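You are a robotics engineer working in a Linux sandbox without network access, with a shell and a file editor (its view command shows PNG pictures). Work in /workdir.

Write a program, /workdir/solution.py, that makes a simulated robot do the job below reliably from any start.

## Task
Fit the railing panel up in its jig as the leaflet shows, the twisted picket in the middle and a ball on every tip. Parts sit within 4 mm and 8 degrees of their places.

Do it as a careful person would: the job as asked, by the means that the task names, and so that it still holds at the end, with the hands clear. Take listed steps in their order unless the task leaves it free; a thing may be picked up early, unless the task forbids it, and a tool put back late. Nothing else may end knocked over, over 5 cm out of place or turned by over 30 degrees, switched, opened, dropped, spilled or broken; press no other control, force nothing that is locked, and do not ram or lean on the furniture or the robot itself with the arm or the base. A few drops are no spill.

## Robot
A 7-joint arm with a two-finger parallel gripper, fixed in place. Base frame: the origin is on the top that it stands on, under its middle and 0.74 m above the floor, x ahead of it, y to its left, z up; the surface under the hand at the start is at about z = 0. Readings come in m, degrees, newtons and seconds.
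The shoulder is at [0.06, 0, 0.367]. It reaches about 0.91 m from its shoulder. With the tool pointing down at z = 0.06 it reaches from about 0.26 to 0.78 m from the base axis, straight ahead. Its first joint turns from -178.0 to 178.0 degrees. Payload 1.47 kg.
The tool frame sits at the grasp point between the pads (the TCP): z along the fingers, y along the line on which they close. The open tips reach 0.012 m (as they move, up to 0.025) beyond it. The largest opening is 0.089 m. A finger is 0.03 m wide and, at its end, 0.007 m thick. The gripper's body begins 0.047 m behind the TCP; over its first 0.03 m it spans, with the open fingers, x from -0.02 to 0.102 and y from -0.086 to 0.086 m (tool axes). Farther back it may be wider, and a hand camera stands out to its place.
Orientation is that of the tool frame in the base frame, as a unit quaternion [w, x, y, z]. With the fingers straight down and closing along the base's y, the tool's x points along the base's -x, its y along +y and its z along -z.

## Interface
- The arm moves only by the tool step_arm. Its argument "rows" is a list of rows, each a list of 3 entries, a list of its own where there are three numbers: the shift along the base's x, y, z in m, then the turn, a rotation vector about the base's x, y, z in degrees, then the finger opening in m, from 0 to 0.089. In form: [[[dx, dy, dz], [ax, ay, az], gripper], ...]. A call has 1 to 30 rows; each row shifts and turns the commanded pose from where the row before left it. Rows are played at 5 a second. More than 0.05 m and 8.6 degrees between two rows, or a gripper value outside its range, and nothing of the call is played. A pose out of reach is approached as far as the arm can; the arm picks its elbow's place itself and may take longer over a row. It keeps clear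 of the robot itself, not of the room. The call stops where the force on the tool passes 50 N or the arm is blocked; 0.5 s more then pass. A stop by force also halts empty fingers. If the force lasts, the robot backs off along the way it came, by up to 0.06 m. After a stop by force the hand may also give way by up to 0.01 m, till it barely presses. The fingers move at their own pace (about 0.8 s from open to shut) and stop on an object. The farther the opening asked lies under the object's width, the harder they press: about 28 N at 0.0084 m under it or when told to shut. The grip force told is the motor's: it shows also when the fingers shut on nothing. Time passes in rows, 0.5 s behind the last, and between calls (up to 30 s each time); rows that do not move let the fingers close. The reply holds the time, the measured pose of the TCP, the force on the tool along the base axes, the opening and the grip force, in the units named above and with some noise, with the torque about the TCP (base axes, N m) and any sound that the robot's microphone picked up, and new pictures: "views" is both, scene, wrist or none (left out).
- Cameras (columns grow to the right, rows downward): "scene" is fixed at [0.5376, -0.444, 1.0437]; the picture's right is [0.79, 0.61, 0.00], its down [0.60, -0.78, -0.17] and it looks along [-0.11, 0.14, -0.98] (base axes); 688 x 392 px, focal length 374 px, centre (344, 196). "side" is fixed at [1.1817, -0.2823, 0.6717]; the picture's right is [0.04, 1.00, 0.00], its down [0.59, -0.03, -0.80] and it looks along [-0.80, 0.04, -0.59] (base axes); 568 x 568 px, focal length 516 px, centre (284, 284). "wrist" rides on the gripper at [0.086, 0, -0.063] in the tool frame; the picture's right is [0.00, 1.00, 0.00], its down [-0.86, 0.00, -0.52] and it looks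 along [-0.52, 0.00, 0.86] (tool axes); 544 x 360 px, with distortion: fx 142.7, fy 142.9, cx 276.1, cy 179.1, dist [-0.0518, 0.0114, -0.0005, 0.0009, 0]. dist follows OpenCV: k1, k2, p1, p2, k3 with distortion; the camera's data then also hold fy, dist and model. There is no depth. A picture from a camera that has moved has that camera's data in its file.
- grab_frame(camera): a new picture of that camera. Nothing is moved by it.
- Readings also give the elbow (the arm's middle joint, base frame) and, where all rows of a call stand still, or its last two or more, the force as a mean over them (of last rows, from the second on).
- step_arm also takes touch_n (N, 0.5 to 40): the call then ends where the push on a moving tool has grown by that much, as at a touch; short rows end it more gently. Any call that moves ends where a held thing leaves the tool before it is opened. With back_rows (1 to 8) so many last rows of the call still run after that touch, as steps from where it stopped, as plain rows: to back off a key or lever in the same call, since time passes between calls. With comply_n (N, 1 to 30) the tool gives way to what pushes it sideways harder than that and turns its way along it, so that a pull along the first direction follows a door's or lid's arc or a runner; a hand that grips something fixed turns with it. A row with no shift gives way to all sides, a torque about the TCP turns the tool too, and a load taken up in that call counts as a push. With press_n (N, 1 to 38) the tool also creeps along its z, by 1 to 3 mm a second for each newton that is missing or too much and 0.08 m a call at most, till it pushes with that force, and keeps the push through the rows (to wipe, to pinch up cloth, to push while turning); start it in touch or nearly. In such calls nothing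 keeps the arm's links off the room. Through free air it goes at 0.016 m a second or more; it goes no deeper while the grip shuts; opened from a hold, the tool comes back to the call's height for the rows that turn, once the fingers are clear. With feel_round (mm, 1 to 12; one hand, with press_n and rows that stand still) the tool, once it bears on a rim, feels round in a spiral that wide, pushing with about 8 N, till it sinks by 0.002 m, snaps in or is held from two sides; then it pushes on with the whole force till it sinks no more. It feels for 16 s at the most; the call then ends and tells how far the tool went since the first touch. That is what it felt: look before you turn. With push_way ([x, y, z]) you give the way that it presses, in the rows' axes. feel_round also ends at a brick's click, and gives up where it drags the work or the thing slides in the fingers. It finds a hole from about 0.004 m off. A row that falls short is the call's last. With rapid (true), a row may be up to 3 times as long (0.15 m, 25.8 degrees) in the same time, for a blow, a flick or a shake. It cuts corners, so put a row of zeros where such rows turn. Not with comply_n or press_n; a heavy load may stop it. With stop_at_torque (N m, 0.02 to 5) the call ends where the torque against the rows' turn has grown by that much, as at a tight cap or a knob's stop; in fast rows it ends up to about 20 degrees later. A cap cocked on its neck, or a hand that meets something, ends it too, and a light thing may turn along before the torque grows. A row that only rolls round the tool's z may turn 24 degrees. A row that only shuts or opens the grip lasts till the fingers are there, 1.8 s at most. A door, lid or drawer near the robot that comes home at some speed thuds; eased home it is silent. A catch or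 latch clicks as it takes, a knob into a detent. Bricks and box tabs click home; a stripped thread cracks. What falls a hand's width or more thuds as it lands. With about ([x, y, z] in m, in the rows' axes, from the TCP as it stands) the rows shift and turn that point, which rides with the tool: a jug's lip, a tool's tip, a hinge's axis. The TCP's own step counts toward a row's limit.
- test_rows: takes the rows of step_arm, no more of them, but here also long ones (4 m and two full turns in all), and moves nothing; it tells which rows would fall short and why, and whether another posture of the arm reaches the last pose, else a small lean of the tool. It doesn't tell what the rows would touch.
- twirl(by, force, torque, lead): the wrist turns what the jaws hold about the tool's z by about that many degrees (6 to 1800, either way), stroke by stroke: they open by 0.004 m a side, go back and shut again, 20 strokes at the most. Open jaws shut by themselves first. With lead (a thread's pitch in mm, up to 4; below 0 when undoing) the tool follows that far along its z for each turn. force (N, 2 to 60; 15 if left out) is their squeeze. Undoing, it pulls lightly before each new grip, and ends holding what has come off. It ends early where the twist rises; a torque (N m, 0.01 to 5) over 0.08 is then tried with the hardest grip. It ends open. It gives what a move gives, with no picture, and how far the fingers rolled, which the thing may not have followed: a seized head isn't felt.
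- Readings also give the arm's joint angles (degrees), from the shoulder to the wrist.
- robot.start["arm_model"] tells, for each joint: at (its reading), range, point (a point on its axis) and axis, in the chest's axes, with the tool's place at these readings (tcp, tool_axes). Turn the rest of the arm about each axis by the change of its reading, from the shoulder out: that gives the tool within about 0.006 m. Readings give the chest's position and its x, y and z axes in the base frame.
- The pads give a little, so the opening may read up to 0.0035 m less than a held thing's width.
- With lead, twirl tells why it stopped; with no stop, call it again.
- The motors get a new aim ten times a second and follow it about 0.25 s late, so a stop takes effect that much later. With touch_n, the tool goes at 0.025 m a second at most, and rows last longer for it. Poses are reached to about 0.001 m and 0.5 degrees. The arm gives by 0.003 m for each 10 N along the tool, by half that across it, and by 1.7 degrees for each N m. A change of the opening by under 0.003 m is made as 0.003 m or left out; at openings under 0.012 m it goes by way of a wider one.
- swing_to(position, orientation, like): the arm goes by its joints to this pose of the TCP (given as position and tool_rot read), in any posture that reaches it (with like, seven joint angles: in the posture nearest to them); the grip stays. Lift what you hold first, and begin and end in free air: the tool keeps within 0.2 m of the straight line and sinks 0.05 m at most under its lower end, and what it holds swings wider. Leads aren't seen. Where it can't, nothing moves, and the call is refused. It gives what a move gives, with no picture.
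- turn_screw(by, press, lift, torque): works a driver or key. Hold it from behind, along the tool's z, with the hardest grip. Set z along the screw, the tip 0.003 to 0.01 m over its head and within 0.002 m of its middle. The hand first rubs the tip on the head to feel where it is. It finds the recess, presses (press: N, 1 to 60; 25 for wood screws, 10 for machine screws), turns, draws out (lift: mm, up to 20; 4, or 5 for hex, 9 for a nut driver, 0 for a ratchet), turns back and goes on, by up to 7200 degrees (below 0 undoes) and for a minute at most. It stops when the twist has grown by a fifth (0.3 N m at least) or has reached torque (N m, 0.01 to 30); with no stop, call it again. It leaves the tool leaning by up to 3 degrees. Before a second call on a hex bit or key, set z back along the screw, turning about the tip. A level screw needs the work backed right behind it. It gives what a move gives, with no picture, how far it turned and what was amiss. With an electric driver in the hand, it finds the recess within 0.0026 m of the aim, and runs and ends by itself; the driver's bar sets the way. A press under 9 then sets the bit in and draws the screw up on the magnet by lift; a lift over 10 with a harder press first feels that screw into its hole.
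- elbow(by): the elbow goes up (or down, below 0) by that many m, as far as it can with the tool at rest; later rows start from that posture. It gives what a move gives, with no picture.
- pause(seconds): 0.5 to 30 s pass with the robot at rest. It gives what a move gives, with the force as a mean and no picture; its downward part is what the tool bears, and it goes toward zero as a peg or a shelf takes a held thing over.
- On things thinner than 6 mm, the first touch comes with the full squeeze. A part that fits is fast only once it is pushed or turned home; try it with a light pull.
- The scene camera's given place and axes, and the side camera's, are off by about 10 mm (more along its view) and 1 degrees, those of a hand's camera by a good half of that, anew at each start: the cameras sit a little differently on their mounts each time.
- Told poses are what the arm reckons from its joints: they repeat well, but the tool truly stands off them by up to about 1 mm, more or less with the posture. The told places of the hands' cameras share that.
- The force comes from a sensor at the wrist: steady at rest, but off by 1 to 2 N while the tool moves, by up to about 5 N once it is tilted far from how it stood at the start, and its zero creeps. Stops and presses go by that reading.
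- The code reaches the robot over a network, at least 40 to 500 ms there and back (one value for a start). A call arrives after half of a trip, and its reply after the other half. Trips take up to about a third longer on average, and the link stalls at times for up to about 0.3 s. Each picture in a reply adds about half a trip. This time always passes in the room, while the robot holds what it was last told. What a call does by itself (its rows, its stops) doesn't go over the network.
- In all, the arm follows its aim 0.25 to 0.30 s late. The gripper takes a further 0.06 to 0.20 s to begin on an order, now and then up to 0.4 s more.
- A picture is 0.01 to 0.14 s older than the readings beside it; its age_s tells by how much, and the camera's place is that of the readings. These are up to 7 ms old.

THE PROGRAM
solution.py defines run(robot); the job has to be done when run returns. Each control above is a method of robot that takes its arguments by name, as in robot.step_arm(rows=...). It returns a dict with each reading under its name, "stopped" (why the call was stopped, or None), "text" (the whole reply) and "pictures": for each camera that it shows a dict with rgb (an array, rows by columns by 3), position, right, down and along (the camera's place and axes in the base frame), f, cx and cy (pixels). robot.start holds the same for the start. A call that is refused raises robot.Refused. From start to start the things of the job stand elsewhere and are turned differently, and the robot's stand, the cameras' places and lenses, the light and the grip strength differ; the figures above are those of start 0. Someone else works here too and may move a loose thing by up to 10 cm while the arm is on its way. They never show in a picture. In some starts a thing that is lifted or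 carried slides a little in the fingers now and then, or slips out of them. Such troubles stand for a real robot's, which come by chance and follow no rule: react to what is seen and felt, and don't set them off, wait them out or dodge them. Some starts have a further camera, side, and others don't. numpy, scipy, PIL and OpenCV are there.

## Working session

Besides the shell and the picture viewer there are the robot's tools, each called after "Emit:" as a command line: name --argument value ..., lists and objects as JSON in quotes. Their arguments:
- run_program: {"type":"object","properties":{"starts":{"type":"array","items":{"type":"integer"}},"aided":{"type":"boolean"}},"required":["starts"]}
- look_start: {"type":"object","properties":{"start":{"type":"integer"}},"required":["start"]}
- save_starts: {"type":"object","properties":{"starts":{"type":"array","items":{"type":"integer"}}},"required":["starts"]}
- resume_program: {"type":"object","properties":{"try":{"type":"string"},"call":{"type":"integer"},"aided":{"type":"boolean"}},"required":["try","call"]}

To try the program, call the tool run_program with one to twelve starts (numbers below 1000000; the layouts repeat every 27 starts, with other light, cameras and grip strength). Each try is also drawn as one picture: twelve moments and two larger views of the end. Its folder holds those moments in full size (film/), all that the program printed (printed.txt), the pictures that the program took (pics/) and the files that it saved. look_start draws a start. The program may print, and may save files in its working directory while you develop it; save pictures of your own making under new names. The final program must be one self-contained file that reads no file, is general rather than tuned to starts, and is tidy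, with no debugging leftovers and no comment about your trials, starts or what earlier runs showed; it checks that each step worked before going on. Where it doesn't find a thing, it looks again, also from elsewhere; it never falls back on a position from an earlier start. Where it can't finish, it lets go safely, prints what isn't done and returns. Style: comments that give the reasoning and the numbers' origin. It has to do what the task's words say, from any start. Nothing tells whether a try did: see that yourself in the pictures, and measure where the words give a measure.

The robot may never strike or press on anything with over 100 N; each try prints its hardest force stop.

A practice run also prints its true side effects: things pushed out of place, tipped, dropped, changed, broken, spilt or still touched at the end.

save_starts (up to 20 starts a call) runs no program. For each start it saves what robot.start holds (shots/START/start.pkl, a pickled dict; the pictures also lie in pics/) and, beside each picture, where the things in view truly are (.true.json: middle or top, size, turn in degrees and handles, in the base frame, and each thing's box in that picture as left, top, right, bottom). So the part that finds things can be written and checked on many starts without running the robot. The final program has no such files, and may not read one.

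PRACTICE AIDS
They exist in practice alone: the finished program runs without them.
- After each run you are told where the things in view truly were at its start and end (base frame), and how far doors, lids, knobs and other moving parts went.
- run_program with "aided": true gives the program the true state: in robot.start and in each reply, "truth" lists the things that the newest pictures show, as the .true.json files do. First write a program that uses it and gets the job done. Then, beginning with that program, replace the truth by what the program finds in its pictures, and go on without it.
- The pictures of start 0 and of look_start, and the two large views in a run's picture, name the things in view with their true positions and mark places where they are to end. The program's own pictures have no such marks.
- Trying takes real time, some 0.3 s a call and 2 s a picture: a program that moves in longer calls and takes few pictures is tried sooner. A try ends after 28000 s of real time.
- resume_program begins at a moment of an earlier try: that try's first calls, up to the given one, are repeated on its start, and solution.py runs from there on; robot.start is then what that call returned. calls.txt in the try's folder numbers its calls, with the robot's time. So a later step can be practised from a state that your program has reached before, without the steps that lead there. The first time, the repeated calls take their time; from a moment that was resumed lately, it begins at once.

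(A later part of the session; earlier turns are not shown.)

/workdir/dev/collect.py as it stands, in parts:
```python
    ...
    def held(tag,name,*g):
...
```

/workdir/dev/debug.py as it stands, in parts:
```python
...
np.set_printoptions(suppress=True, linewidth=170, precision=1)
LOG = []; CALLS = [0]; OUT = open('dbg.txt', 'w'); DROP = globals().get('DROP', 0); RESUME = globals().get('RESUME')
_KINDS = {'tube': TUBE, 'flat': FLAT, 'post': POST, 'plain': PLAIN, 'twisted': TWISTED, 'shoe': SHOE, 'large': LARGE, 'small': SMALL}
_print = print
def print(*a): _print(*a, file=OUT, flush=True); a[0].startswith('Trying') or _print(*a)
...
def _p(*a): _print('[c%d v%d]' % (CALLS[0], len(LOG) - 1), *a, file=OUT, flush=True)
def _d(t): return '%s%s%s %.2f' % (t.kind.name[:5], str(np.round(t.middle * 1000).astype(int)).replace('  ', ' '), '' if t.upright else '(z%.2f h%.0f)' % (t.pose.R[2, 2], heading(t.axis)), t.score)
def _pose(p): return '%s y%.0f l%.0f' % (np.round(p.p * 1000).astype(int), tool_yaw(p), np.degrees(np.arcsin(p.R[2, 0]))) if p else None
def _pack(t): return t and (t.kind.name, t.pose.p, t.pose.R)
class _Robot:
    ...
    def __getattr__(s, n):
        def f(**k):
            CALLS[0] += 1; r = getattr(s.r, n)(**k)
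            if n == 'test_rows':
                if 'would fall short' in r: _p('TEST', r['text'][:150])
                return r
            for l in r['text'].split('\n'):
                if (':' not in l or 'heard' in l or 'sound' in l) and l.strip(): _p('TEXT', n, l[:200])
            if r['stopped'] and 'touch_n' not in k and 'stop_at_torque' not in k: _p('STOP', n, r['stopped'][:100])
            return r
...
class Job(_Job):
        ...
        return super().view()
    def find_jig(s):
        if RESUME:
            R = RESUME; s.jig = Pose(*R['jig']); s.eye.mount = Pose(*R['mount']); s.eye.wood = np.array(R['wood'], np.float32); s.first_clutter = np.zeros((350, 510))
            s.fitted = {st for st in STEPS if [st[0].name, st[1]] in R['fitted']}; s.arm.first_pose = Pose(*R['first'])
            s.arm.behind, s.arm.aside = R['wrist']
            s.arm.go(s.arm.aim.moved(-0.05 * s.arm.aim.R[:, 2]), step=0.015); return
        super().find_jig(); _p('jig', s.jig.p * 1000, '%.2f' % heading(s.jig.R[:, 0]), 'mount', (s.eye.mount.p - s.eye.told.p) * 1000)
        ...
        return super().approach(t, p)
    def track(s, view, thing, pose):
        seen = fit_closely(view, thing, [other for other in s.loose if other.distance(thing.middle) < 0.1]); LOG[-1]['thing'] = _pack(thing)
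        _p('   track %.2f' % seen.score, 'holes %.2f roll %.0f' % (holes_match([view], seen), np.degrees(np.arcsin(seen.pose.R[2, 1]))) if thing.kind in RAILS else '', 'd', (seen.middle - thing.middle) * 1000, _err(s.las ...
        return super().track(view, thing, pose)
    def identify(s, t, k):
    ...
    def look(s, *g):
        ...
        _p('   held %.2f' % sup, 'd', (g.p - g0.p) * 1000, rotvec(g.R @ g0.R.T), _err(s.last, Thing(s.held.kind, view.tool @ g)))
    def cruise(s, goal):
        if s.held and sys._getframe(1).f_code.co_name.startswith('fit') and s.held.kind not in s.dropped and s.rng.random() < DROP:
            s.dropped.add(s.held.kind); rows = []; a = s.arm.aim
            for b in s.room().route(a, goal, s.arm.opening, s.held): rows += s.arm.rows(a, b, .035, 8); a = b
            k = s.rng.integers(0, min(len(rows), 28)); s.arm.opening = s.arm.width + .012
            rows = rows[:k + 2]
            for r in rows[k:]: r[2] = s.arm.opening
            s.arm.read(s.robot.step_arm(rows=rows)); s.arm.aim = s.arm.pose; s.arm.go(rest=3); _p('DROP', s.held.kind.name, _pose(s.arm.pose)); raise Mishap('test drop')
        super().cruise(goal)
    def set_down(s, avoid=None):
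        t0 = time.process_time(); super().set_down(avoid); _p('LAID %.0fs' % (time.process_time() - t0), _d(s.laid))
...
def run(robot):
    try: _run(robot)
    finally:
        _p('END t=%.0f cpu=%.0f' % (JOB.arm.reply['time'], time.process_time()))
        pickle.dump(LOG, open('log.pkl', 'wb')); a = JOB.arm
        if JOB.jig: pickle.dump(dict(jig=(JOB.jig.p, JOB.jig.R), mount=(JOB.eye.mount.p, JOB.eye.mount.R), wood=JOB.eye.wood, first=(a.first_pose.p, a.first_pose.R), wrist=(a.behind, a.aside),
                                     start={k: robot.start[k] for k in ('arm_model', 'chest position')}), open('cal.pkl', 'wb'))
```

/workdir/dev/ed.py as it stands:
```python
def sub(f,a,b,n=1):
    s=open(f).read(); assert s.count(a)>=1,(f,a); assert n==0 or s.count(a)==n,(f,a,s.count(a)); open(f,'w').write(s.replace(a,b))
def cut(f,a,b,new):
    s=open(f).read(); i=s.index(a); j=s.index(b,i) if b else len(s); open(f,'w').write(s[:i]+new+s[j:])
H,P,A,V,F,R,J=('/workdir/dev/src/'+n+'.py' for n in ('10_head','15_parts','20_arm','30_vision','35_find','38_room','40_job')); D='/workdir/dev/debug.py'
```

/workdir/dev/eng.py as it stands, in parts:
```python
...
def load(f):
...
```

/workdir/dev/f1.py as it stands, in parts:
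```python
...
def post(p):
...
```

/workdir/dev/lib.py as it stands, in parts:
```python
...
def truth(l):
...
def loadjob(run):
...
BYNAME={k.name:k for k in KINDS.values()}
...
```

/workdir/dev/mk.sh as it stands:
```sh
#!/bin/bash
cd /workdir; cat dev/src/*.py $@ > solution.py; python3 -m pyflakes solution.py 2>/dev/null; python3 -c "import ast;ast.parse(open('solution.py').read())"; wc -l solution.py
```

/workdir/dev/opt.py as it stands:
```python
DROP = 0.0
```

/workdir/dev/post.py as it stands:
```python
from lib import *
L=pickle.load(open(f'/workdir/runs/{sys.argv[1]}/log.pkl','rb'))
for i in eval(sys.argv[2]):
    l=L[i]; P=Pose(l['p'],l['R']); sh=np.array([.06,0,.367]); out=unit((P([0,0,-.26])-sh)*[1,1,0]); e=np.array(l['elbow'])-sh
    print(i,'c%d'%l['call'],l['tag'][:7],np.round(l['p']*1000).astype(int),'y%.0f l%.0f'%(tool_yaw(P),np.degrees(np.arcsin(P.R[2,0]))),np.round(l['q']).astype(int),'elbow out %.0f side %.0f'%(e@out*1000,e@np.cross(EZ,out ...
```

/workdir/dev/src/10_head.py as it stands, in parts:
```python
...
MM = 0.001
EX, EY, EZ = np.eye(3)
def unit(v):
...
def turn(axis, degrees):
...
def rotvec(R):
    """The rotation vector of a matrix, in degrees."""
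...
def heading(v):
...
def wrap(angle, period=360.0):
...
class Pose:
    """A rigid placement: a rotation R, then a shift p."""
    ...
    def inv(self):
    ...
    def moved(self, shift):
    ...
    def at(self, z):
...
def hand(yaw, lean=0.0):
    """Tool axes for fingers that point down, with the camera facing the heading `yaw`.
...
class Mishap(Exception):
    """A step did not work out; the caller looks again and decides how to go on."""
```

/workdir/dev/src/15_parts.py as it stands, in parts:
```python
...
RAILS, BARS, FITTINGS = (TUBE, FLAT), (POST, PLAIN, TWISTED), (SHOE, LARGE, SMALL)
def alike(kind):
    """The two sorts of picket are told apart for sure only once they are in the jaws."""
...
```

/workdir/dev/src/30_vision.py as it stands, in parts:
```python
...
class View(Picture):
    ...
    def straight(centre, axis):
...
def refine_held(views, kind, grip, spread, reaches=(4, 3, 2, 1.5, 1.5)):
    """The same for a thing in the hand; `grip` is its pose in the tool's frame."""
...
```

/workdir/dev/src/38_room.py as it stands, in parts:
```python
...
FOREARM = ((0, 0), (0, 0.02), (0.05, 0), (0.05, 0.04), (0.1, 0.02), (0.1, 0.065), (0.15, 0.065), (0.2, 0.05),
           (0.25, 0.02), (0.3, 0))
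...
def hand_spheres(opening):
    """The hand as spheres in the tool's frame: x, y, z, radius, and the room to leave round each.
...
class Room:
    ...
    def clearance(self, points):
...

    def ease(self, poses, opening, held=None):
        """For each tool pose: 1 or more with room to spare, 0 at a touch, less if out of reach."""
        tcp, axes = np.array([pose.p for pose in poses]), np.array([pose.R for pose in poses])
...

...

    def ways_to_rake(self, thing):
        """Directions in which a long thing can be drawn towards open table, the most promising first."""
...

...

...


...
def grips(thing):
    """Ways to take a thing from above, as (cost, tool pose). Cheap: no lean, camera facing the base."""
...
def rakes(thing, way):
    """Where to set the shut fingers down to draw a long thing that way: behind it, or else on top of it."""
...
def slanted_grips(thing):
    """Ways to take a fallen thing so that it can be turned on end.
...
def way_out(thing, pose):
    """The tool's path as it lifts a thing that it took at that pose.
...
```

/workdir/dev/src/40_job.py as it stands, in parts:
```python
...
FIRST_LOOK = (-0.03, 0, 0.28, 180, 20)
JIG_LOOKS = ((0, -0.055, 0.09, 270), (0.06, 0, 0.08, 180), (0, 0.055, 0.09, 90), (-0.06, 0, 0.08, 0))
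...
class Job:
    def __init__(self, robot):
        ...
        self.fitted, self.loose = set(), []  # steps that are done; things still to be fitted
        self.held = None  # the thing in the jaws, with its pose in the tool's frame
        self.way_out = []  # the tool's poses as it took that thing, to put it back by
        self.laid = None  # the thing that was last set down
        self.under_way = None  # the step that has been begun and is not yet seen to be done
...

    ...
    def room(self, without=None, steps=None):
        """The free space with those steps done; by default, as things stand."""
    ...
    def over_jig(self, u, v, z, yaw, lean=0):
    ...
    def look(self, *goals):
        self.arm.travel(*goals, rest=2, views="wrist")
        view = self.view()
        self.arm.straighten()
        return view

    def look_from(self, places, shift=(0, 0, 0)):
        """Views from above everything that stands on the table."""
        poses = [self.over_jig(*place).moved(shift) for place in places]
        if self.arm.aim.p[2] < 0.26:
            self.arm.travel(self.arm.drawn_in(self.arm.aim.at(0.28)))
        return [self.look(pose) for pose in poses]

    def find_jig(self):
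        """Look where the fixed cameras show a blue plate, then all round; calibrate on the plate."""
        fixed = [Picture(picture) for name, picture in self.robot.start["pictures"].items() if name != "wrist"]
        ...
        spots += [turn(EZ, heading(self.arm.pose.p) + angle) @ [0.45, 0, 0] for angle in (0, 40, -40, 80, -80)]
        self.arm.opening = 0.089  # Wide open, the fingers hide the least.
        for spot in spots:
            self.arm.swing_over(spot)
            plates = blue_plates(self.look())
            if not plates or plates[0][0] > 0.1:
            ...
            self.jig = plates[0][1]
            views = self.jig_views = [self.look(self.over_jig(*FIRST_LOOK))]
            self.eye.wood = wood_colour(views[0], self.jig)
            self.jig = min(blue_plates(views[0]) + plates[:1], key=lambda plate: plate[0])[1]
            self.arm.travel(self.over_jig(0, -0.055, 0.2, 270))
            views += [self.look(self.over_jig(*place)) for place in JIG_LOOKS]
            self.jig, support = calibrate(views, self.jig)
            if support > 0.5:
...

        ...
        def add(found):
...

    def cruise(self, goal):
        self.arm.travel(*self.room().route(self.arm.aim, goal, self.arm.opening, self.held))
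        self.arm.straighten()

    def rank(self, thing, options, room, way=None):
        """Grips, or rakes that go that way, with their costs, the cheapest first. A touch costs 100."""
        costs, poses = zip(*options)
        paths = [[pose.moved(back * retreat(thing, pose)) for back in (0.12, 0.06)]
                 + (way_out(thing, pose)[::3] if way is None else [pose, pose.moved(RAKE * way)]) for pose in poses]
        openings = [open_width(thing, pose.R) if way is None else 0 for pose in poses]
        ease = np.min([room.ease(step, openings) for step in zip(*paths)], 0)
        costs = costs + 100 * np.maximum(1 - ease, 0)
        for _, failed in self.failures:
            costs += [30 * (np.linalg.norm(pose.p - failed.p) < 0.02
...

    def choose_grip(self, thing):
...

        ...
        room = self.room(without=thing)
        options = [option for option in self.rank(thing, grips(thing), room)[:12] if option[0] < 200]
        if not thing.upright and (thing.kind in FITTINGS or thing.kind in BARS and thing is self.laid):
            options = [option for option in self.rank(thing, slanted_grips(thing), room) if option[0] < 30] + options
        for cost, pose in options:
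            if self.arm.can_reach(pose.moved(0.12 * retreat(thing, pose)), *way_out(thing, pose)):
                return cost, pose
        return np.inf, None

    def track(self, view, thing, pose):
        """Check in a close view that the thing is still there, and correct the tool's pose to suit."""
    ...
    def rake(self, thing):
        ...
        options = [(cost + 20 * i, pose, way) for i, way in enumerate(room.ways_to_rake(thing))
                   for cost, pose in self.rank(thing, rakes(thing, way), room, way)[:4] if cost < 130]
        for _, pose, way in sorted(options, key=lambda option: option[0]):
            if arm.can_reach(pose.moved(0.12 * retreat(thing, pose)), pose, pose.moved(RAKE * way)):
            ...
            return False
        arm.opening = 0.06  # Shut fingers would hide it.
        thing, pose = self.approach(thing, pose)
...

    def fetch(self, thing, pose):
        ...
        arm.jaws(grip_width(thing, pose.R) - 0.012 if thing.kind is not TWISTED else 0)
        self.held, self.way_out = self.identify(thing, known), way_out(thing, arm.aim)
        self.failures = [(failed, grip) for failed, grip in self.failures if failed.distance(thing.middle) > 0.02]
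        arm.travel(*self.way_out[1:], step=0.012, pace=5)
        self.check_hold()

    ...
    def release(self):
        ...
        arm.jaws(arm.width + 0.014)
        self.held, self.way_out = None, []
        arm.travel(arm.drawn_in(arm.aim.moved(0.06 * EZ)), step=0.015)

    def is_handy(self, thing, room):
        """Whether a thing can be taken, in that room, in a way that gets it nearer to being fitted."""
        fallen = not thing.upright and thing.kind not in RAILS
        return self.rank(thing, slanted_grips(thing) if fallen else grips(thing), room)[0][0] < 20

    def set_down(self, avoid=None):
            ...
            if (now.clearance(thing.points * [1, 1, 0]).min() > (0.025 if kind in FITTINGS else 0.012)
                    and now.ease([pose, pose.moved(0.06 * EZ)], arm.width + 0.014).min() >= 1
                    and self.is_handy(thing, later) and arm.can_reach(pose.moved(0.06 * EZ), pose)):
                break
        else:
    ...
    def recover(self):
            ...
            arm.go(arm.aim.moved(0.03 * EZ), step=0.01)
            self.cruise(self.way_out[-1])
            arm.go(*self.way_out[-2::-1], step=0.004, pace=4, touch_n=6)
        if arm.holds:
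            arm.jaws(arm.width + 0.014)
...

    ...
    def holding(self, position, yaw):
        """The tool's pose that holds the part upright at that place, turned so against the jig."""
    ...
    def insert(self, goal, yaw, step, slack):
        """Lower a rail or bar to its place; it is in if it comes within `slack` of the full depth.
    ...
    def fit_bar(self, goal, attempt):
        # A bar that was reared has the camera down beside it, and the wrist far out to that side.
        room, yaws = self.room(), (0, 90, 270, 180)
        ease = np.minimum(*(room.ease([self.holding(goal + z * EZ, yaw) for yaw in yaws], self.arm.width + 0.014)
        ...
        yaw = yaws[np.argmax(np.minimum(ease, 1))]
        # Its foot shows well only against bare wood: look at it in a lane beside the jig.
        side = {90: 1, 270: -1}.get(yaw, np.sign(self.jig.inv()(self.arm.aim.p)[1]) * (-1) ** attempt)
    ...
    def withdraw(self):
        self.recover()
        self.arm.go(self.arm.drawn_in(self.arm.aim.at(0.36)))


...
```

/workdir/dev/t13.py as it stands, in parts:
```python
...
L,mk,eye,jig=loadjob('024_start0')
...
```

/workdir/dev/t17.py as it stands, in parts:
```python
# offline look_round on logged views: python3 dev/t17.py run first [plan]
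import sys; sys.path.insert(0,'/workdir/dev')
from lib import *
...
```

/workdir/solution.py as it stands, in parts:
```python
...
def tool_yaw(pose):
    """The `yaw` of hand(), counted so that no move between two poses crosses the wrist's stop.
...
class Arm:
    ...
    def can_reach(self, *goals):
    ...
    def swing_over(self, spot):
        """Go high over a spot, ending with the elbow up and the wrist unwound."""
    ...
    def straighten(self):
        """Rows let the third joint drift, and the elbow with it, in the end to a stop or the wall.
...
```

View /workdir/start0/pics/000_side.png

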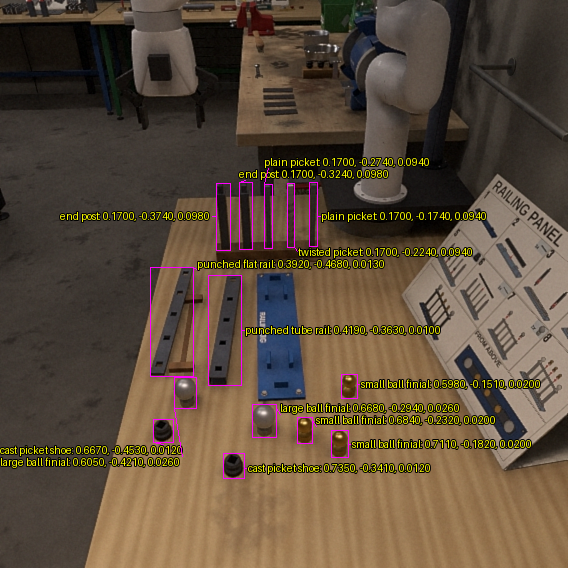

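```bash
cd /workdir && cp -r dev/src dev/src_029 && cat > dev/src/20_arm.py <<'E'
# --------------------------------------------------------------------------------------------
# Moving
# --------------------------------------------------------------------------------------------

def tip_reach(opening):
    """How far the finger tips lie beyond the TCP: 24.5 mm shut, 12 mm wide open."""
    return 0.0245 - 1.58 * opening ** 2


def between(start, goal, step, pace):
    """Poses from start to goal, both included, at most `step` m and `pace` degrees apart."""
    shift, spin = goal.p - start.p, rotvec(goal.R @ start.R.T)
    count = int(np.ceil(max(np.linalg.norm(shift) / step, np.linalg.norm(spin) / pace, 1e-6)))
    return [Pose(start.p + t * shift, turn(spin, t) @ start.R) for t in np.linspace(0, 1, count + 1)]


class Arm:
    """Moves in absolute poses: short ways by rows, long ways by the joints.

    Over long rows the robot lets its elbow drift sideways, as far as the wall. So the posture at the
    end of every long move is worked out here, with the elbow up.
    """

    # How firmly each joint is kept at its first guess: the third turns the elbow, the fifth the forearm.
    STIFFNESS = np.array([0, 0, 2e-3, 0, 1e-4, 0, 0])

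    def __init__(self, robot):
        self.robot = robot
        self.read(robot.start)
        self.aim = self.first_pose = self.pose
        self.opening = min(self.width, 0.089)
        model = robot.start["arm_model"]
        self.joints = list(zip(np.add(robot.start["chest position"], model["point"]),
                               unit(np.array(model["axis"])), model["at"]))
        self.least, self.most = np.array(model["range"]).T
        # The elbow is straight at 23 degrees; 34 leave 3 mm of reach. Folded farther, elbow and wrist
        # bring the hand close to the arm.
        self.least[[3, 5]], self.most[[3, 5]] = (34, -65), (168, 150)

    def read(self, reply):
        w, x, y, z = reply["tool_rot"]
        self.reply = reply
        self.pose = Pose(reply["position"], Rotation.from_quat([x, y, z, w]).as_matrix())
        self.angles, self.width = np.array(reply["joint angles"]), reply["grip_width"]

    @property
    def holds(self):
        """The jaws have stopped well short of the opening asked."""
        return self.width > self.opening + 0.003

    def chain(self, postures):
        """For rows of joint angles: a point on each joint's axis, those axes, the TCP and the tool's axes."""
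        p, R, points, axes = np.zeros((len(postures), 3)), np.eye(3), [], []
        for (point, axis, first), angles in zip(self.joints, postures.T):
            points.append(p + R @ point)
            R = R @ turn(axis, angles[:, None] - first)
            axes.append(R @ axis)
            p = points[-1] - R @ point
        return np.stack(points, 1), np.stack(axes, 1), p + R @ self.first_pose.p, R @ self.first_pose.R

    def postures(self, poses, like=None):
        """Joint angles for each pose, near `like` or else with the elbow up. Out of reach, the elbow is straight."""
        tcp, tool = np.array([pose.p for pose in poses]), np.array([pose.R for pose in poses])
        if like is None:  # Face the wrist, 0.27 m behind the TCP, and bend as for work on the table.
            azimuth = heading((tcp - 0.27 * tool[:, :, 2]).T)
            like = np.tile([0.0, 20, 0, 110, 0, 45, 0], (len(poses), 1))
            like[:, 0], like[:, 6] = azimuth, wrap(azimuth - heading(tool[:, :, 1].T) - 90)
        angles = np.broadcast_to(like, (len(poses), 7)).copy()
        for _ in range(25):  # Damped Newton steps, in which 0.3 m count as much as a radian.
            points, axes, p, R = self.chain(angles)
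            slopes = np.dstack([np.cross(axes, p[:, None] - points) / 0.3, axes])
            miss = np.hstack([np.degrees(tcp - p) / 0.3, rotvec(tool @ R.transpose(0, 2, 1))])
            step = np.linalg.solve(slopes @ slopes.transpose(0, 2, 1) + np.diag(self.STIFFNESS + 1e-3),
                                   slopes @ miss[..., None] - (self.STIFFNESS * (angles - like))[..., None])[..., 0]
            angles += step / np.maximum(np.abs(step).max(1, keepdims=True) / 20, 1)
            angles[:, 3] = np.maximum(angles[:, 3], 25)
            if np.abs(step).max() < 0.3:
                break
        angles[np.abs(miss).max(1) > 1, 3] = 23
        angles[:, 6] = wrap(angles[:, 6])
        return angles

    def leeway(self, postures):
        """How many degrees each posture is from the nearest end of a joint's range."""
        return np.minimum(postures - self.least, self.most - postures).min(1)

    def drawn_in(self, pose, like):
        """The pose, moved towards the base as far as it takes to be well within reach."""
        poses = [pose.moved(-k * unit(pose.p * [1, 1, 0])) for k in np.arange(0, 0.3, 0.01)]
        return poses[np.argmax(self.postures(poses, like)[:, 3] > self.least[3] + 7)]

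    def go(self, *goals, step=0.035, pace=8.0, rest=0, views="none", **options):
        """Pass through the poses, then stand for `rest` rows. Returns why it stopped, or None."""
        rows = []
        for goal in goals:
            poses, self.aim = between(self.aim, goal, step, pace), goal
            rows += [[(b.p - a.p).tolist(), rotvec(b.R @ a.R.T).tolist(), self.opening]
                     for a, b in zip(poses, poses[1:])]
        rows += [[[0, 0, 0], [0, 0, 0], self.opening]] * rest
        while rows:
            batch, rows = rows[:30], rows[30:]
            self.read(self.robot.step_arm(rows=batch, views="none" if rows else views, **options))
            stopped = self.reply["stopped"] or next((key for key in self.reply if "out of reach" in key), None)
            if stopped:
                self.aim = self.pose
                return stopped
        return None

    def travel(self, *goals, **options):
        """A move through free air: any stop is a mishap."""
        stopped = self.go(*goals, **options)
        if stopped:
            raise Mishap(stopped)

    def rise(self, z, **options):
        """Go up to that height, and in towards the base if the reach calls for it."""
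        self.travel(self.drawn_in(self.aim.at(max(z, self.aim.p[2])), self.angles), **options)

    def swing(self, goal, posture=None, stride=45):
        """Go by the joints, all in step; in strides, so that the robot has no other way to choose."""
        posture = self.postures([goal])[0] if posture is None else posture
        way = np.linspace(self.angles, posture, 2 + int(np.abs(posture - self.angles)[:6].max() / stride))[1:]
        for pose, like in zip([*map(Pose, *self.chain(way)[2:])][:-1] + [goal], way):
            x, y, z, w = Rotation.from_matrix(pose.R).as_quat()
            try:
                self.read(self.robot.swing_to(position=pose.p.tolist(), orientation=[w, x, y, z], like=like.tolist()))
            except self.robot.Refused as refusal:
                raise Mishap(refusal) from None
            self.aim = self.pose if self.reply["stopped"] else pose
            if self.reply["stopped"]:
                raise Mishap(self.reply["stopped"])

    def settle(self, goal):
        """Reach a pose closely: the joints stick by up to 1 mm, so aim off by what is missing."""
        self.travel(goal, rest=2)
        for _ in range(3):
            miss, skew = (goal.p - self.pose.p) * [1, 1, 0], goal.R @ self.pose.R.T
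            if np.linalg.norm(miss) < 0.5 * MM and np.linalg.norm(rotvec(skew)) < 0.4:
                break
            self.travel(Pose(self.aim.p + miss, skew @ self.aim.R), rest=2)

    def feel(self, shift, force, step=2 * MM, **options):
        """Shift the tool until it meets that force. Returns True if it did."""
        return bool(self.go(self.aim.moved(shift), step=step, touch_n=force, **options))

    def twist(self, point, degrees):
        """Turn about the vertical through a point of the tool, pushing down with 3 N. Returns True if it jams."""
        rows = [[[0, 0, 0], [0, 0, 2 * int(np.sign(degrees))], self.opening]] * int(abs(degrees) / 2)
        jam = {"stop_at_torque": 0.06} if degrees > 0 else {}
        self.read(self.robot.step_arm(rows=rows, about=(self.pose.R @ point * [1, 1, 0]).tolist(),
                                      press_n=3, push_way=[0, 0, -1], **jam))
        self.aim = self.pose
        return bool(self.reply["stopped"])

    def jaws(self, opening, **options):
        self.opening = float(np.clip(opening, 0, 0.089))
        self.go(rest=4, **options)


E
cat > dev/t21.py <<'E'
from lib import *
class Rb: start=pickle.load(open('/workdir/shots/0/start.pkl','rb'))
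arm=Arm(Rb)
print(arm.postures([arm.pose]),arm.angles)
for spot in ([.59,-.105,.027],[.488,-.165,.027],[.7,-.3,.027],[.35,-.42,.027]):
  for lean in (0,22,42,55,-35):
    poses=[Pose(spot,hand(y,lean)) for y in range(0,360,30)]
    t=time.time(); q=arm.postures(poses); 
    print(spot,lean,'%.3f'%(time.time()-t),' '.join('%d:(%d,%d,%d,%d)%s'%(y,a[2],a[4],a[5],a[6],'' if l>0 else '!') for y,a,l in zip(range(0,360,30),q,arm.leeway(q))))
poses=[Pose([.5+.3*np.random.rand(),-.3,.03],hand(360*np.random.rand(),50*np.random.rand())) for i in range(1000)]
t=time.time(); q=arm.postures(poses); print(time.time()-t,(q[:,3]==23).mean())
E
python3 dev/t21.py
```

```text
[[-64.8   1.9  -0.1 109.2   0.   68.8 115.1]] [-65.4   2.    0.5 109.2   0.   68.8 115.1]
[0.59, -0.105, 0.027] 0 0.001 0:(0,0,27,168) 30:(0,0,27,138) 60:(0,0,27,108) 90:(0,0,27,78) 120:(0,0,27,48) 150:(0,0,27,18) 180:(0,0,27,-11) 210:(0,0,27,-41) 240:(0,0,27,-71) 270:(0,0,27,-101) 300:(0,0,27,-131) 330:(0,0,27,-161)
[0.59, -0.105, 0.027] 22 0.006 0:(0,-3,64,172) 30:(0,-14,57,153) 60:(-1,-26,46,135) 90:(-2,-41,31,120) 120:(-3,-60,16,107) 150:(-11,18,-7,9) 180:(5,-15,-9,-2) 210:(3,66,13,-104) 240:(2,45,27,-117) 270:(1,29,42,-132) 300:(0,17,55,-148) 330:(0,6,63,-167)
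[0.59, -0.105, 0.027] 42 0.006 0:(0,-5,112,171)! 30:(0,-19,89,154) 60:(-1,-36,68,144) 90:(-2,-59,48,141) 120:(-1,-96,33,147) 150:(0,30,-42,1) 180:(0,-17,-44,-1) 210:(1,107,30,-150) 240:(2,67,43,-142) 270:(1,41,63,-143) 300:(1,23,84,-151) 330:(0,9,108,-166)!
[0.59, -0.105, 0.027] 55 0.006 0:(-70,-177,182,-44)! 30:(-7,-24,133,140)! 60:(-1,-40,83,146) 90:(-2,-65,60,148) 120:(-1,-103,47,159) 150:(0,29,-61,4) 180:(0,-17,-64,-3) 210:(1,114,45,-162) 240:(2,73,56,-150) 270:(1,45,76,-146) 300:(2,28,112,-144)! 330:(84,176,184,54)!
[0.59, -0.105, 0.027] -35 0.004 0:(1,-18,-32,179)! 30:(1,98,23,40) 60:(2,62,37,44) 90:(1,38,55,39) 120:(0,21,73,28) 150:(0,8,86,12) 180:(0,-4,88,-7) 210:(0,-18,77,-24) 240:(-1,-33,60,-37) 270:(-2,-55,42,-43) 300:(-1,-88,26,-42) 330:(-2,31,-30,178)!
[0.488, -0.165, 0.027] 0 0.001 0:(0,0,16,158) 30:(0,0,16,128) 60:(0,0,16,98) 90:(0,0,16,68) 120:(0,0,16,38) 150:(0,0,16,8) 180:(0,0,16,-21) 210:(0,0,16,-51) 240:(0,0,16,-81) 270:(0,0,16,-111) 300:(0,0,16,-141) 330:(0,0,16,-171)
[0.488, -0.165, 0.027] 22 0.007 0:(0,-8,50,168) 30:(-1,-21,44,152) 60:(-1,-38,33,139) 90:(-2,-61,22,131) 120:(-19,41,-9,17) 150:(-1,12,-21,1) 180:(3,-30,-19,-1) 210:(1,80,16,-129) 240:(2,51,26,-134) 270:(1,30,38,-144) 300:(0,15,47,-158) 330:(0,3,51,-175)!
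[0.488, -0.165, 0.027] 42 0.004 0:(0,-10,81,169) 30:(-1,-25,70,157) 60:(-1,-46,54,151) 90:(-1,-77,41,154) 120:(0,-119,34,163) 150:(0,12,-57,5) 180:(1,-29,-52,-10) 210:(1,101,36,-159) 240:(1,63,46,-152) 270:(1,37,61,-153) 300:(0,19,75,-162) 330:(0,4,83,-175)!
[0.488, -0.165, 0.027] 55 0.005 0:(0,-11,103,168) 30:(-1,-28,87,158) 60:(-1,-48,68,155) 90:(-1,-79,55,161) 120:(0,-120,50,173) 150:(0,13,-78,6)! 180:(0,-32,-71,-13)! 210:(1,103,51,-168) 240:(1,65,59,-158) 270:(1,39,75,-155) 300:(0,21,94,-161) 330:(0,4,106,-174)
[0.488, -0.165, 0.027] -35 0.004 0:(1,-28,-41,171) 30:(1,97,28,27) 60:(1,61,39,32) 90:(1,35,53,28) 120:(0,18,65,18) 150:(0,4,72,4) 180:(0,-9,70,-10) 210:(-1,-24,60,-23) 240:(-1,-44,47,-31) 270:(-1,-74,34,-31) 300:(0,-115,25,-24) 330:(0,11,-45,-175)!
[0.7, -0.3, 0.027] 0 0.001 0:(0,0,59,154) 30:(0,0,59,124) 60:(0,0,59,94) 90:(0,0,59,64) 120:(0,0,59,34) 150:(0,0,59,4) 180:(0,0,59,-25) 210:(0,0,58,-55) 240:(0,0,58,-85) 270:(0,0,58,-115) 300:(0,0,58,-145) 330:(0,0,59,-175)!
[0.7, -0.3, 0.027] 22 0.006 0:(-17,-21,184,125)! 30:(-3,-13,105,128)! 60:(-1,-20,75,107)! 90:(-1,-27,44,89) 120:(-2,-27,25,60) 150:(0,-5,13,10) 180:(2,23,19,-47) 210:(1,28,37,-81) 240:(1,23,61,-103) 270:(2,15,92,-122)! 300:(10,10,160,-136)! 330:(-1,16,201,-166)!
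[0.7, -0.3, 0.027] 42 0.007 0:(-94,-190,174,-68)! 30:(-87,-163,176,-37)! 60:(-4,-35,90,112)! 90:(-2,-54,48,114) 120:(-3,-83,22,115) 150:(-1,13,-19,-5) 180:(29,-30,-7,-21) 210:(3,62,38,-114) 240:(2,39,77,-110)! 270:(61,84,172,-27)! 300:(100,189,173,72)! 330:(7,121,177,-36)!
[0.7, -0.3, 0.027] 55 0.006 0:(-101,-194,159,-56)! 30:(-61,-168,171,-22)! 60:(-7,-44,106,105)! 90:(-3,-67,56,125) 120:(-2,-107,32,139) 150:(0,10,-39,-3) 180:(0,-60,-37,29) 210:(3,78,47,-129) 240:(3,49,84,-115)! 270:(68,154,163,6)! 300:(105,195,156,56)! 330:(31,168,165,13)!
[0.7, -0.3, 0.027] -35 0.006 0:(4,68,11,88) 30:(2,51,36,76) 60:(1,35,71,70)! 90:(16,26,145,77)! 120:(83,154,183,-138)! 150:(-18,95,190,84)! 180:(-74,-159,182,141)! 210:(-69,-89,179,-164)! 240:(-3,-30,83,-67)! 270:(-2,-46,45,-73) 300:(-3,-63,19,-83) 330:(-4,6,-8,-177)!
[0.35, -0.42, 0.027] 0 0.001 0:(0,0,23,124) 30:(0,0,23,94) 60:(0,0,23,64) 90:(0,0,23,34) 120:(0,0,23,4) 150:(0,0,23,-25) 180:(0,0,23,-55) 210:(0,0,23,-85) 240:(0,0,23,-115) 270:(0,0,23,-145) 300:(0,0,23,-175)! 330:(0,0,23,154)
[0.35, -0.42, 0.027] 22 0.006 0:(-1,-21,48,146) 30:(-1,-35,36,131) 60:(-2,-55,22,120) 90:(-23,5,-5,42) 120:(-1,7,-14,0) 150:(13,-31,-9,-7) 180:(2,63,18,-117) 210:(2,41,32,-127) 240:(1,25,45,-142) 270:(0,12,55,-158) 300:(0,1,59,-177)! 330:(0,-9,57,164)
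[0.35, -0.42, 0.027] 42 0.005 0:(-1,-27,74,152) 30:(-1,-47,56,145) 60:(-2,-78,40,147) 90:(0,-121,30,157) 120:(0,6,-50,1) 150:(1,-38,-43,-4) 180:(1,90,36,-150) 210:(2,55,50,-145) 240:(1,32,68,-149) 270:(0,16,86,-160) 300:(0,2,95,-177)! 330:(0,-12,90,165)
[0.35, -0.42, 0.027] 55 0.006 0:(-1,-30,92,151) 30:(-1,-51,69,150) 60:(-2,-82,53,156) 90:(0,-126,47,169) 120:(0,7,-70,2)! 150:(0,-39,-62,-7) 180:(1,95,50,-160) 210:(2,59,63,-151) 240:(1,36,84,-150) 270:(1,20,117,-154)! 300:(-3,104,184,-66)! 330:(-5,-15,139,154)!
[0.35, -0.42, 0.027] -35 0.007 0:(1,84,29,37) 30:(2,52,43,39) 60:(1,30,60,32) 90:(0,15,74,19) 120:(0,2,81,2) 150:(0,-11,78,-14) 180:(-1,-25,65,-28) 210:(-1,-44,49,-37) 240:(-2,-73,33,-39) 270:(-3,61,-29,172) 300:(0,6,-37,-179)! 330:(1,-41,-33,179)!
0.08878588676452637 0.343
```

```bash
cd /workdir && cat > dev/e1.py <<'E'
import sys; sys.path.insert(0,'/workdir/dev')
from ed import *
sub(A,'''        # The elbow is straight at 23 degrees; 34 leave 3 mm of reach. Folded farther, elbow and wrist
        # bring the hand close to the arm.
        self.least[[3, 5]], self.most[[3, 5]] = (34, -65), (168, 150)
''','''        # The elbow is straight at 23 degrees; 34 leave 3 mm of reach. Bent farther than this, elbow and
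        # wrist bring the hand close to the arm. Near the last joint's stop, rows swing the elbow out.
        self.least[3:], self.most[3:] = (34, -130, -65, -170), (168, 130, 150, 170)
''')
sub(A,'''    def settle(self, goal):''','''    def follow(self, poses):
        """Go by the joints through poses that lie close together."""
        for pose in poses:
            self.swing(pose, self.postures([pose], self.angles)[0])

    def settle(self, goal):''')
cut(R,'    def ease(self, poses','    def ways_to_rake','''    def ease(self, postures, opening, held=None):
        """For each posture of the arm: 1 or more with room to spare, 0 at a touch, -9 out of reach."""
        joints, axes, tcp, tool = self.arm.chain(postures)
        spheres = np.array([hand_spheres(width) for width in np.broadcast_to(opening, len(tcp)).round(3)])
        if held:
            spheres = np.hstack([spheres, [[(*point, 0.002, 0.01) for point in held.points[::3]]] * len(tcp)])
        forearm = np.stack([joints[:, 4] - back * axes[:, 4] - bow * axes[:, 5] for back, bow in FOREARM], 1)
        centres = np.hstack([tcp[:, None] + spheres[..., :3] @ tool.transpose(0, 2, 1), forearm])
        radii, margins = np.vstack([spheres[0, :, 3:], [(0.044, 0.02)] * len(FOREARM)]).T
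        # Finger tips and the held part may come down to the table; nothing else may.
        above = np.where(radii > 0.01, centres[..., 2], np.inf)
        leeway = self.arm.leeway(postures)
        return np.min([
            ((np.minimum(self.clearance(centres), above) - radii) / margins).min(1),
            np.where(leeway > 0, leeway / 7, -9),
            # A wall stands 0.5 m to the jig's left, and a pole 0.2 m behind the shoulder.
            (0.43 - self.survey.jig.inv()(centres)[..., 1].max(1)) / 0.03,
            (np.sum((joints[:, 3] - joints[:, 1]) * np.cross(axes[:, 1], EZ), 1) + 0.14) / 0.04], 0)

    def ease_along(self, paths, opening):
        """The least ease on each of some short paths of the tool, which have equally many poses."""
        postures, ease = None, np.inf
        for poses in zip(*paths):
            postures = self.arm.postures(poses, postures)
            ease = np.minimum(ease, self.ease(postures, opening))
        return ease

    def route(self, goal, held):
        """Up, across and down, no higher than needed, since a part that slips falls that far.

        Returns the two upper corners and the posture at the second.
        """
        arm, routes, last = self.arm, [], self.arm.postures([goal])[0]
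        for z in np.arange(max(arm.aim.p[2], goal.p[2]), max(arm.aim.p[2], 0.38) + 0.001, 0.02):
            first, second = arm.drawn_in(arm.aim.at(z), arm.angles), arm.drawn_in(goal.at(z), last)
            up = arm.postures(between(arm.aim, first, 0.01, 6), arm.angles)
            down = arm.postures(between(second, goal, 0.01, 6), last)
            ease = self.ease(np.vstack([up, np.linspace(up[-1], down[0], 60), down]), arm.opening, held)
            # The two ends are given; the route has to be no worse than they are.
            routes.append((ease.min() - min(ease[0], ease[-1], 1), first, second, down[0]))
            if routes[-1][0] > -0.05:
                break
        return max(routes, key=lambda route: route[0])[1:]

''')
sub(J,'''        self.arm.travel(*goals, rest=2, views="wrist")
        view = self.view()
        self.arm.straighten()
        return view
''','''        self.arm.travel(*goals, rest=2, views="wrist")
        return self.view()
''')
cut(J,'    def look_from(','    def find_jig','''    def look_from(self, places, shift=(0, 0, 0)):
        """Views from places over the jig, with nothing in the way between them."""
        views = []
        for place in places:
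            self.arm.swing(self.over_jig(*place).moved(shift))
            views.append(self.look())
        return views

''')
sub(J,'''            self.arm.swing_over(spot)
''','''            self.arm.rise(0.42)
            self.arm.swing(Pose(spot, hand(heading(spot) + 180)).at(0.4), stride=360)
''')
sub(J,'''            views = self.jig_views = [self.look(self.over_jig(*FIRST_LOOK))]
''','''            views = self.jig_views = self.look_from([FIRST_LOOK])
''')
sub(J,'''            self.arm.travel(self.over_jig(0, -0.055, 0.2, 270))
            views += [self.look(self.over_jig(*place)) for place in JIG_LOOKS]
''','''            self.arm.swing(self.over_jig(*JIG_LOOKS[0]).at(0.2))
            views += self.look_from(JIG_LOOKS)
''')
sub(J,'''        self.arm.opening = 0.089
        views = self.look_from(TABLE''','''        self.arm.opening = 0.089
        self.arm.rise(0.28)  # over all that stands on the table
        views = self.look_from(TABLE''')
cut(J,'    def cruise(','    def rank(','''    def cruise(self, goal):
        first, second, posture = self.room().route(goal, self.held)
        self.arm.travel(first)
        self.arm.swing(second, posture)
        if np.linalg.norm(second.p - goal.p) > MM:
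            self.arm.travel(goal)

''')
sub(J,'''        ease = np.min([room.ease(step, openings) for step in zip(*paths)], 0)
        costs = costs + 100 * np.maximum(1 - ease, 0)
''','''        costs = costs + 100 * np.maximum(1 - room.ease_along(paths, openings), 0)
''')
cut(J,'        options = [option for option in self.rank(thing, grips(thing), room)[:12]','    def track(','''        if not thing.upright and (thing.kind in FITTINGS or thing.kind in BARS and thing is self.laid):
            cost, pose = self.rank(thing, slanted_grips(thing), room)[0]
            if cost < 30:
                return cost, pose
        cost, pose = self.rank(thing, grips(thing), room)[0]
        return (cost, pose) if cost < 200 else (np.inf, None)

''')
cut(J,'        for _, pose, way in sorted(options','        arm.opening = 0.06  # Shut','''        if not options:
            return False
        _, pose, way = min(options, key=lambda option: option[0])
''')
sub(J,"self.rank(thing, rakes(thing, way), room, way)[:4] if","self.rank(thing, rakes(thing, way), room, way)[:1] if")
sub(J,'''        self.held, self.way_out = self.identify(thing, known), way_out(thing, arm.aim)
''','''        self.held, path = self.identify(thing, known), way_out(thing, arm.aim)
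        self.way_back = [pose @ self.held.pose for pose in path[::-1]]
''')
sub(J,'''        arm.travel(*self.way_out[1:], step=0.012, pace=5)
''','''        arm.follow(path[1:-1])
        arm.travel(path[-1], step=0.012)
''')
sub(J,"self.way_out = []  # the tool's poses as it took that thing, to put it back by","self.way_back = []  # that thing's poses on its way back to where it was taken")
sub(J,'''        self.held, self.way_out = None, []
        arm.travel(arm.drawn_in(arm.aim.moved(0.06 * EZ)), step=0.015)
''','''        self.held = None
        arm.rise(arm.aim.p[2] + 0.06, step=0.015)
''')
cut(J,'''        return self.rank(thing, slanted_grips(thing) if fallen''','''    def set_down''','''        options = [option for option in (slanted_grips if fallen else grips)(thing) if option[0] < 20]
        return self.rank(thing, options, room)[0][0] < 20

''')
sub(J,'''                    and now.ease([pose, pose.moved(0.06 * EZ)], arm.width + 0.014).min() >= 1
                    and self.is_handy(thing, later) and arm.can_reach(pose.moved(0.06 * EZ), pose)):
''','''                    and now.ease_along([[pose.moved(z * EZ) for z in (0.04, 0, 0.06)]], arm.width + 0.014) >= 1
                    and self.is_handy(thing, later)):
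''')
sub(J,'''            self.cruise(self.way_out[-1])
            arm.go(*self.way_out[-2::-1], step=0.004, pace=4, touch_n=6)
''','''            path = [pose @ self.held.pose.inv() for pose in self.way_back]
            self.cruise(path[0])
            arm.follow(path[1:-1])
            arm.go(path[-1], step=0.004, pace=4, touch_n=6)
''')
sub(J,"        self.held, self.way_out = None, []\n","        self.held = None\n")
cut(J,'        room, yaws = self.room(), (0, 90, 270, 180)','        # Its foot shows','''        yaws = (0, 90, 270, 180)
        paths = [[self.holding(goal + z * EZ, yaw) for z in (0.07, 0)] for yaw in yaws]
        yaw = yaws[np.argmax(np.minimum(self.room().ease_along(paths, self.arm.width + 0.014), 1))]
''')
sub(J,"        self.arm.go(self.arm.drawn_in(self.arm.aim.at(0.36)))\n","        self.arm.rise(0.36)\n")
# debug
sub(D,"tool_yaw(p)","(heading(p.R[:, 1]) - 90) % 360")
cut(D,"            s.dropped.add(s.held.kind); rows","        super().cruise(goal)","""            s.dropped.add(s.held.kind); a, b, q = s.room().route(goal, s.held); s.arm.travel(a); q = s.arm.angles + s.rng.random() * (q - s.arm.angles)
            s.arm.swing(Pose(*[x[0] for x in s.arm.chain(q[None])[2:]]), q); s.arm.jaws(s.arm.width + .012); _p('DROP', s.held.kind.name, _pose(s.arm.pose)); raise Mishap('test drop')
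""")
sub(D,"""                if 'would fall short' in r: _p('TEST', r['text'][:150])
                return r
""","""                return r
            _print(CALLS[0], n, '%.1f' % r['time'], np.round(np.array(r['position']) * 1000).astype(int), np.round(r['joint angles']).astype(int), np.round(np.array(r['joint angles']) - k['like']).astype(int) if 'like' in k else '', 'g%.1f' % (r['grip_width'] * 1000), file=JOINTS, flush=True)
""")
sub(D,"LOG = [];","JOINTS = open('joints.txt', 'w'); LOG = [];")
sub(D," wrist=(a.behind, a.aside),","")
sub(D,"            s.arm.behind, s.arm.aside = R['wrist']\n","")
sub('/workdir/dev/post.py',"tool_yaw(P)","(heading(P.R[:,1])-90)%360")
E
python3 dev/e1.py && dev/mk.sh dev/opt.py dev/debug.py; cat dev/t17.py
```

```text
1829 solution.py
# offline look_round on logged views: python3 dev/t17.py run first [plan]
import sys; sys.path.insert(0,'/workdir/dev')
from lib import *
run,first=sys.argv[1],int(sys.argv[2]); L,mk,eye,jig=loadjob(run)
class Rb:
    start=pickle.load(open('/workdir/shots/0/start.pkl','rb'))
def d(t): return '%s%s%s %.2f' % (t.kind.name[:5], np.round(t.middle * 1000).astype(int), '' if t.upright else '(z%.2f h%.0f)' % (t.pose.R[2, 2],heading(t.axis)), t.score)
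J=Job(Rb); J.eye=eye; J.jig=jig; J.fitted={(BYNAME[n],h) for n,h in L[first]['fitted']}
F0=J.fitted; J.fitted=set(); J.look_from=lambda *a:[mk(l) for l in L[6:14]]; J.first_clutter=np.zeros((350,510))
if first>6: J.look_round(); J.first_clutter=J.clutter
J.fitted=F0; J.loose=[Thing(BYNAME[n],Pose(p,R)) for n,p,R in L[first].get('loose',[])]; old=list(J.loose)
J.look_from=lambda *a:[mk(l) for l in L[first:first+8]]; J.arm.can_reach=lambda *a:True
_sel=select
def select(found,wanted,k):
    print('  cand:','; '.join(d(t) for t in sorted(found,key=lambda t:-t.score)[:7])); return _sel(found,wanted,k)
t0=time.time(); import lib; lib.select=select; J.look_round(); print('%.0fs'%(time.time()-t0),'new:','; '.join(d(t) for t in J.loose if t not in old))
seen={}
for l in L[first:first+8]: seen.update({(t['name'],tuple(t['centre'])):t for t in l['truth']})
for t in seen.values():
    if any(k in t['name'] for k in KINDS) and min([np.linalg.norm(x.pose([0,0,{SHOE:.0115,LARGE:.026,SMALL:.0205}.get(x.kind,0)])-t['centre']) for x in J.loose+J.panel(J.fitted)])>.005: print('UNSEEN',t['name'],t['centre'],t['yaw'],t['tilt'])
ps=lambda p:'%s y%.0f l%.0f'%(np.round(p.p*1000).astype(int),tool_yaw(p),np.degrees(np.arcsin(p.R[2,0]))) if p else None
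if len(sys.argv)>3:
    for t in J.loose:
        if sys.argv[3] in t.kind.name:
            t0=time.time(); c,p=J.choose_grip(t); print(d(t),'%.0f'%c,ps(p),'%.1fs'%(time.time()-t0)); room=J.room(without=t)
            if t.kind not in FITTINGS and not t.on_end:
                for w in room.ways_to_rake(t): print('  way',w,[('%.0f'%c,ps(p)) for c,p in J.rank(t,rakes(t,w),room,w)[:2]])
```

```bash
cd /workdir && sed -i 's/np.arange(0, 0.3, 0.01)\]/np.arange(0, 0.2, 0.004)]/' dev/src/20_arm.py && sed -i 's/tool_yaw(p)/(heading(p.R[:,1])-90)%360/; s/; J.arm.can_reach=lambda \*a:True/; J.arm.rise=lambda *a:None/' dev/t17.py && cat > dev/t22.py <<'E'
from lib import *
import os
for run in sorted(os.listdir('/workdir/runs')):
    if run<'024' or not os.path.exists(f'/workdir/runs/{run}/cal.pkl'): continue
    L,mk,eye,jig=loadjob(run)
    for i,l in enumerate(L):
        if l['tag']!='measure' or not l.get('held') or not l['truth']: continue
        n,p,R=l['held']; K=BYNAME[n]; v=mk(l); g=Pose(p,R); down=-v.tool.R[2]
        if len(sys.argv)>1 and (K in BARS)!=(sys.argv[1]=='b'): continue
        ts=[t for t in truth(l) if alike(t.kind) is alike(K)]; 
        if not ts: continue
        t=min(ts,key=lambda t:np.linalg.norm(t.pose.p-(v.tool@g).p)); out=[]
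        for s in ((0,7,14,21,28,35,42) if K in BARS else (0,5,10)):
            gg,sup=refine_held([v],K,g.moved(s*MM*down),(1.5,0.5,3,0.3,3,0.5)); out.append('%.2f/%.0f'%(sup,((v.tool@gg).p-t.pose.p)[2]*1000))
        print(run,i,n[:7],'w%.0f'%(l['g']*1000),' '.join(out))
E
python3 dev/t22.py b
```

```text
028_start0 62 end pos w20 0.80/-1 0.76/-8 0.75/-14 0.71/-18 0.57/-30 0.55/-36 0.55/-42
028_start0 68 end pos w20 0.78/-0 0.72/-5 0.63/-13 0.63/-18 0.48/-29 0.46/-33 0.45/-42
028_start0 74 plain p w12 1.00/-0 1.00/-4 0.94/-16 0.94/-20 0.95/-28 0.95/-33 0.94/-38
028_start0 81 twisted w16 0.68/0 0.65/-8 0.67/-15 0.66/-18 0.66/-26 0.69/-33 0.68/-39
028_start0 87 plain p w12 0.86/-0 0.83/-7 0.85/-14 0.88/-20 0.87/-26 0.87/-34 0.72/-42
028_start3 26 end pos w20 0.71/1 0.66/-5 0.69/-13 0.68/-17 0.47/-29 0.50/-30 0.46/-42
028_start3 32 end pos w20 0.73/1 0.70/-3 0.65/-10 0.65/-15 0.36/-25 0.35/-28 0.34/-38
028_start3 38 plain p w12 0.90/2 0.87/-5 0.90/-11 0.93/-19 0.92/-24 0.93/-32 0.92/-37
028_start3 91 twisted w12 0.73/-2 0.68/-10 0.67/-14 0.60/-25 0.58/-30 0.62/-34 0.61/-47
029_start0 28 end pos w12 0.66/36 0.68/29 0.80/20 0.83/12 0.84/7 0.89/-0 0.90/-6
029_start0 29 end pos w12 0.64/36 0.67/26 0.74/16 0.79/10 0.79/4 0.84/-1 0.84/-6
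029_start0 30 end pos w12 0.70/35 0.73/27 0.87/15 0.89/12 0.90/4 0.95/-2 0.95/-8
029_start10 31 end pos w20 0.76/-2 0.73/-9 0.73/-16 0.71/-20 0.73/-27 0.57/-36 0.55/-41
029_start10 36 end pos w20 0.70/-1 0.62/-8 0.59/-15 0.49/-22 0.48/-29 0.49/-34 0.46/-42
029_start10 41 plain p w12 0.67/2 0.67/-4 0.64/-10 0.71/-19 0.71/-25 0.80/-35 0.86/-42
029_start10 46 twisted w16 0.63/1 0.60/-8 0.55/-11 0.56/-18 0.57/-28 0.57/-34 0.55/-41
029_start10 51 plain p w12 0.90/-2 0.89/-7 0.88/-12 0.91/-21 0.92/-27 0.92/-34 0.92/-41
029_start23 37 end pos w20 0.73/-0 0.69/-5 0.67/-14 0.68/-18 0.52/-27 0.51/-31 0.52/-40
029_start23 42 end pos w20 0.78/1 0.69/-6 0.61/-13 0.46/-23 0.46/-28 0.43/-35 0.45/-41
029_start23 47 plain p w12 0.87/7 1.00/1 0.91/-7 0.92/-13 0.94/-23 0.94/-28 0.93/-33
029_start23 52 twisted w16 0.67/3 0.60/-6 0.58/-12 0.57/-19 0.58/-26 0.58/-33 0.57/-40
029_start23 57 plain p w12 0.80/2 0.81/-7 0.81/-13 0.80/-20 0.82/-26 0.82/-33 0.71/-41
029_start3 25 end pos w20 0.71/1 0.66/-4 0.66/-13 0.64/-18 0.47/-28 0.46/-34 0.47/-42
029_start3 30 end pos w20 0.75/2 0.72/-2 0.61/-13 0.64/-16 0.37/-26 0.35/-29 0.33/-39
029_start3 35 plain p w12 0.87/2 0.84/-5 0.93/-14 0.93/-19 0.94/-27 0.93/-32 0.93/-37
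029_start3 40 twisted w12 0.58/7 0.63/-2 0.89/-11 0.82/-16 0.73/-22 0.66/-28 0.75/-37
029_start3 45 plain p w12 0.85/1 0.79/-5 0.80/-10 0.83/-18 0.71/-26 0.68/-34 0.66/-41
```

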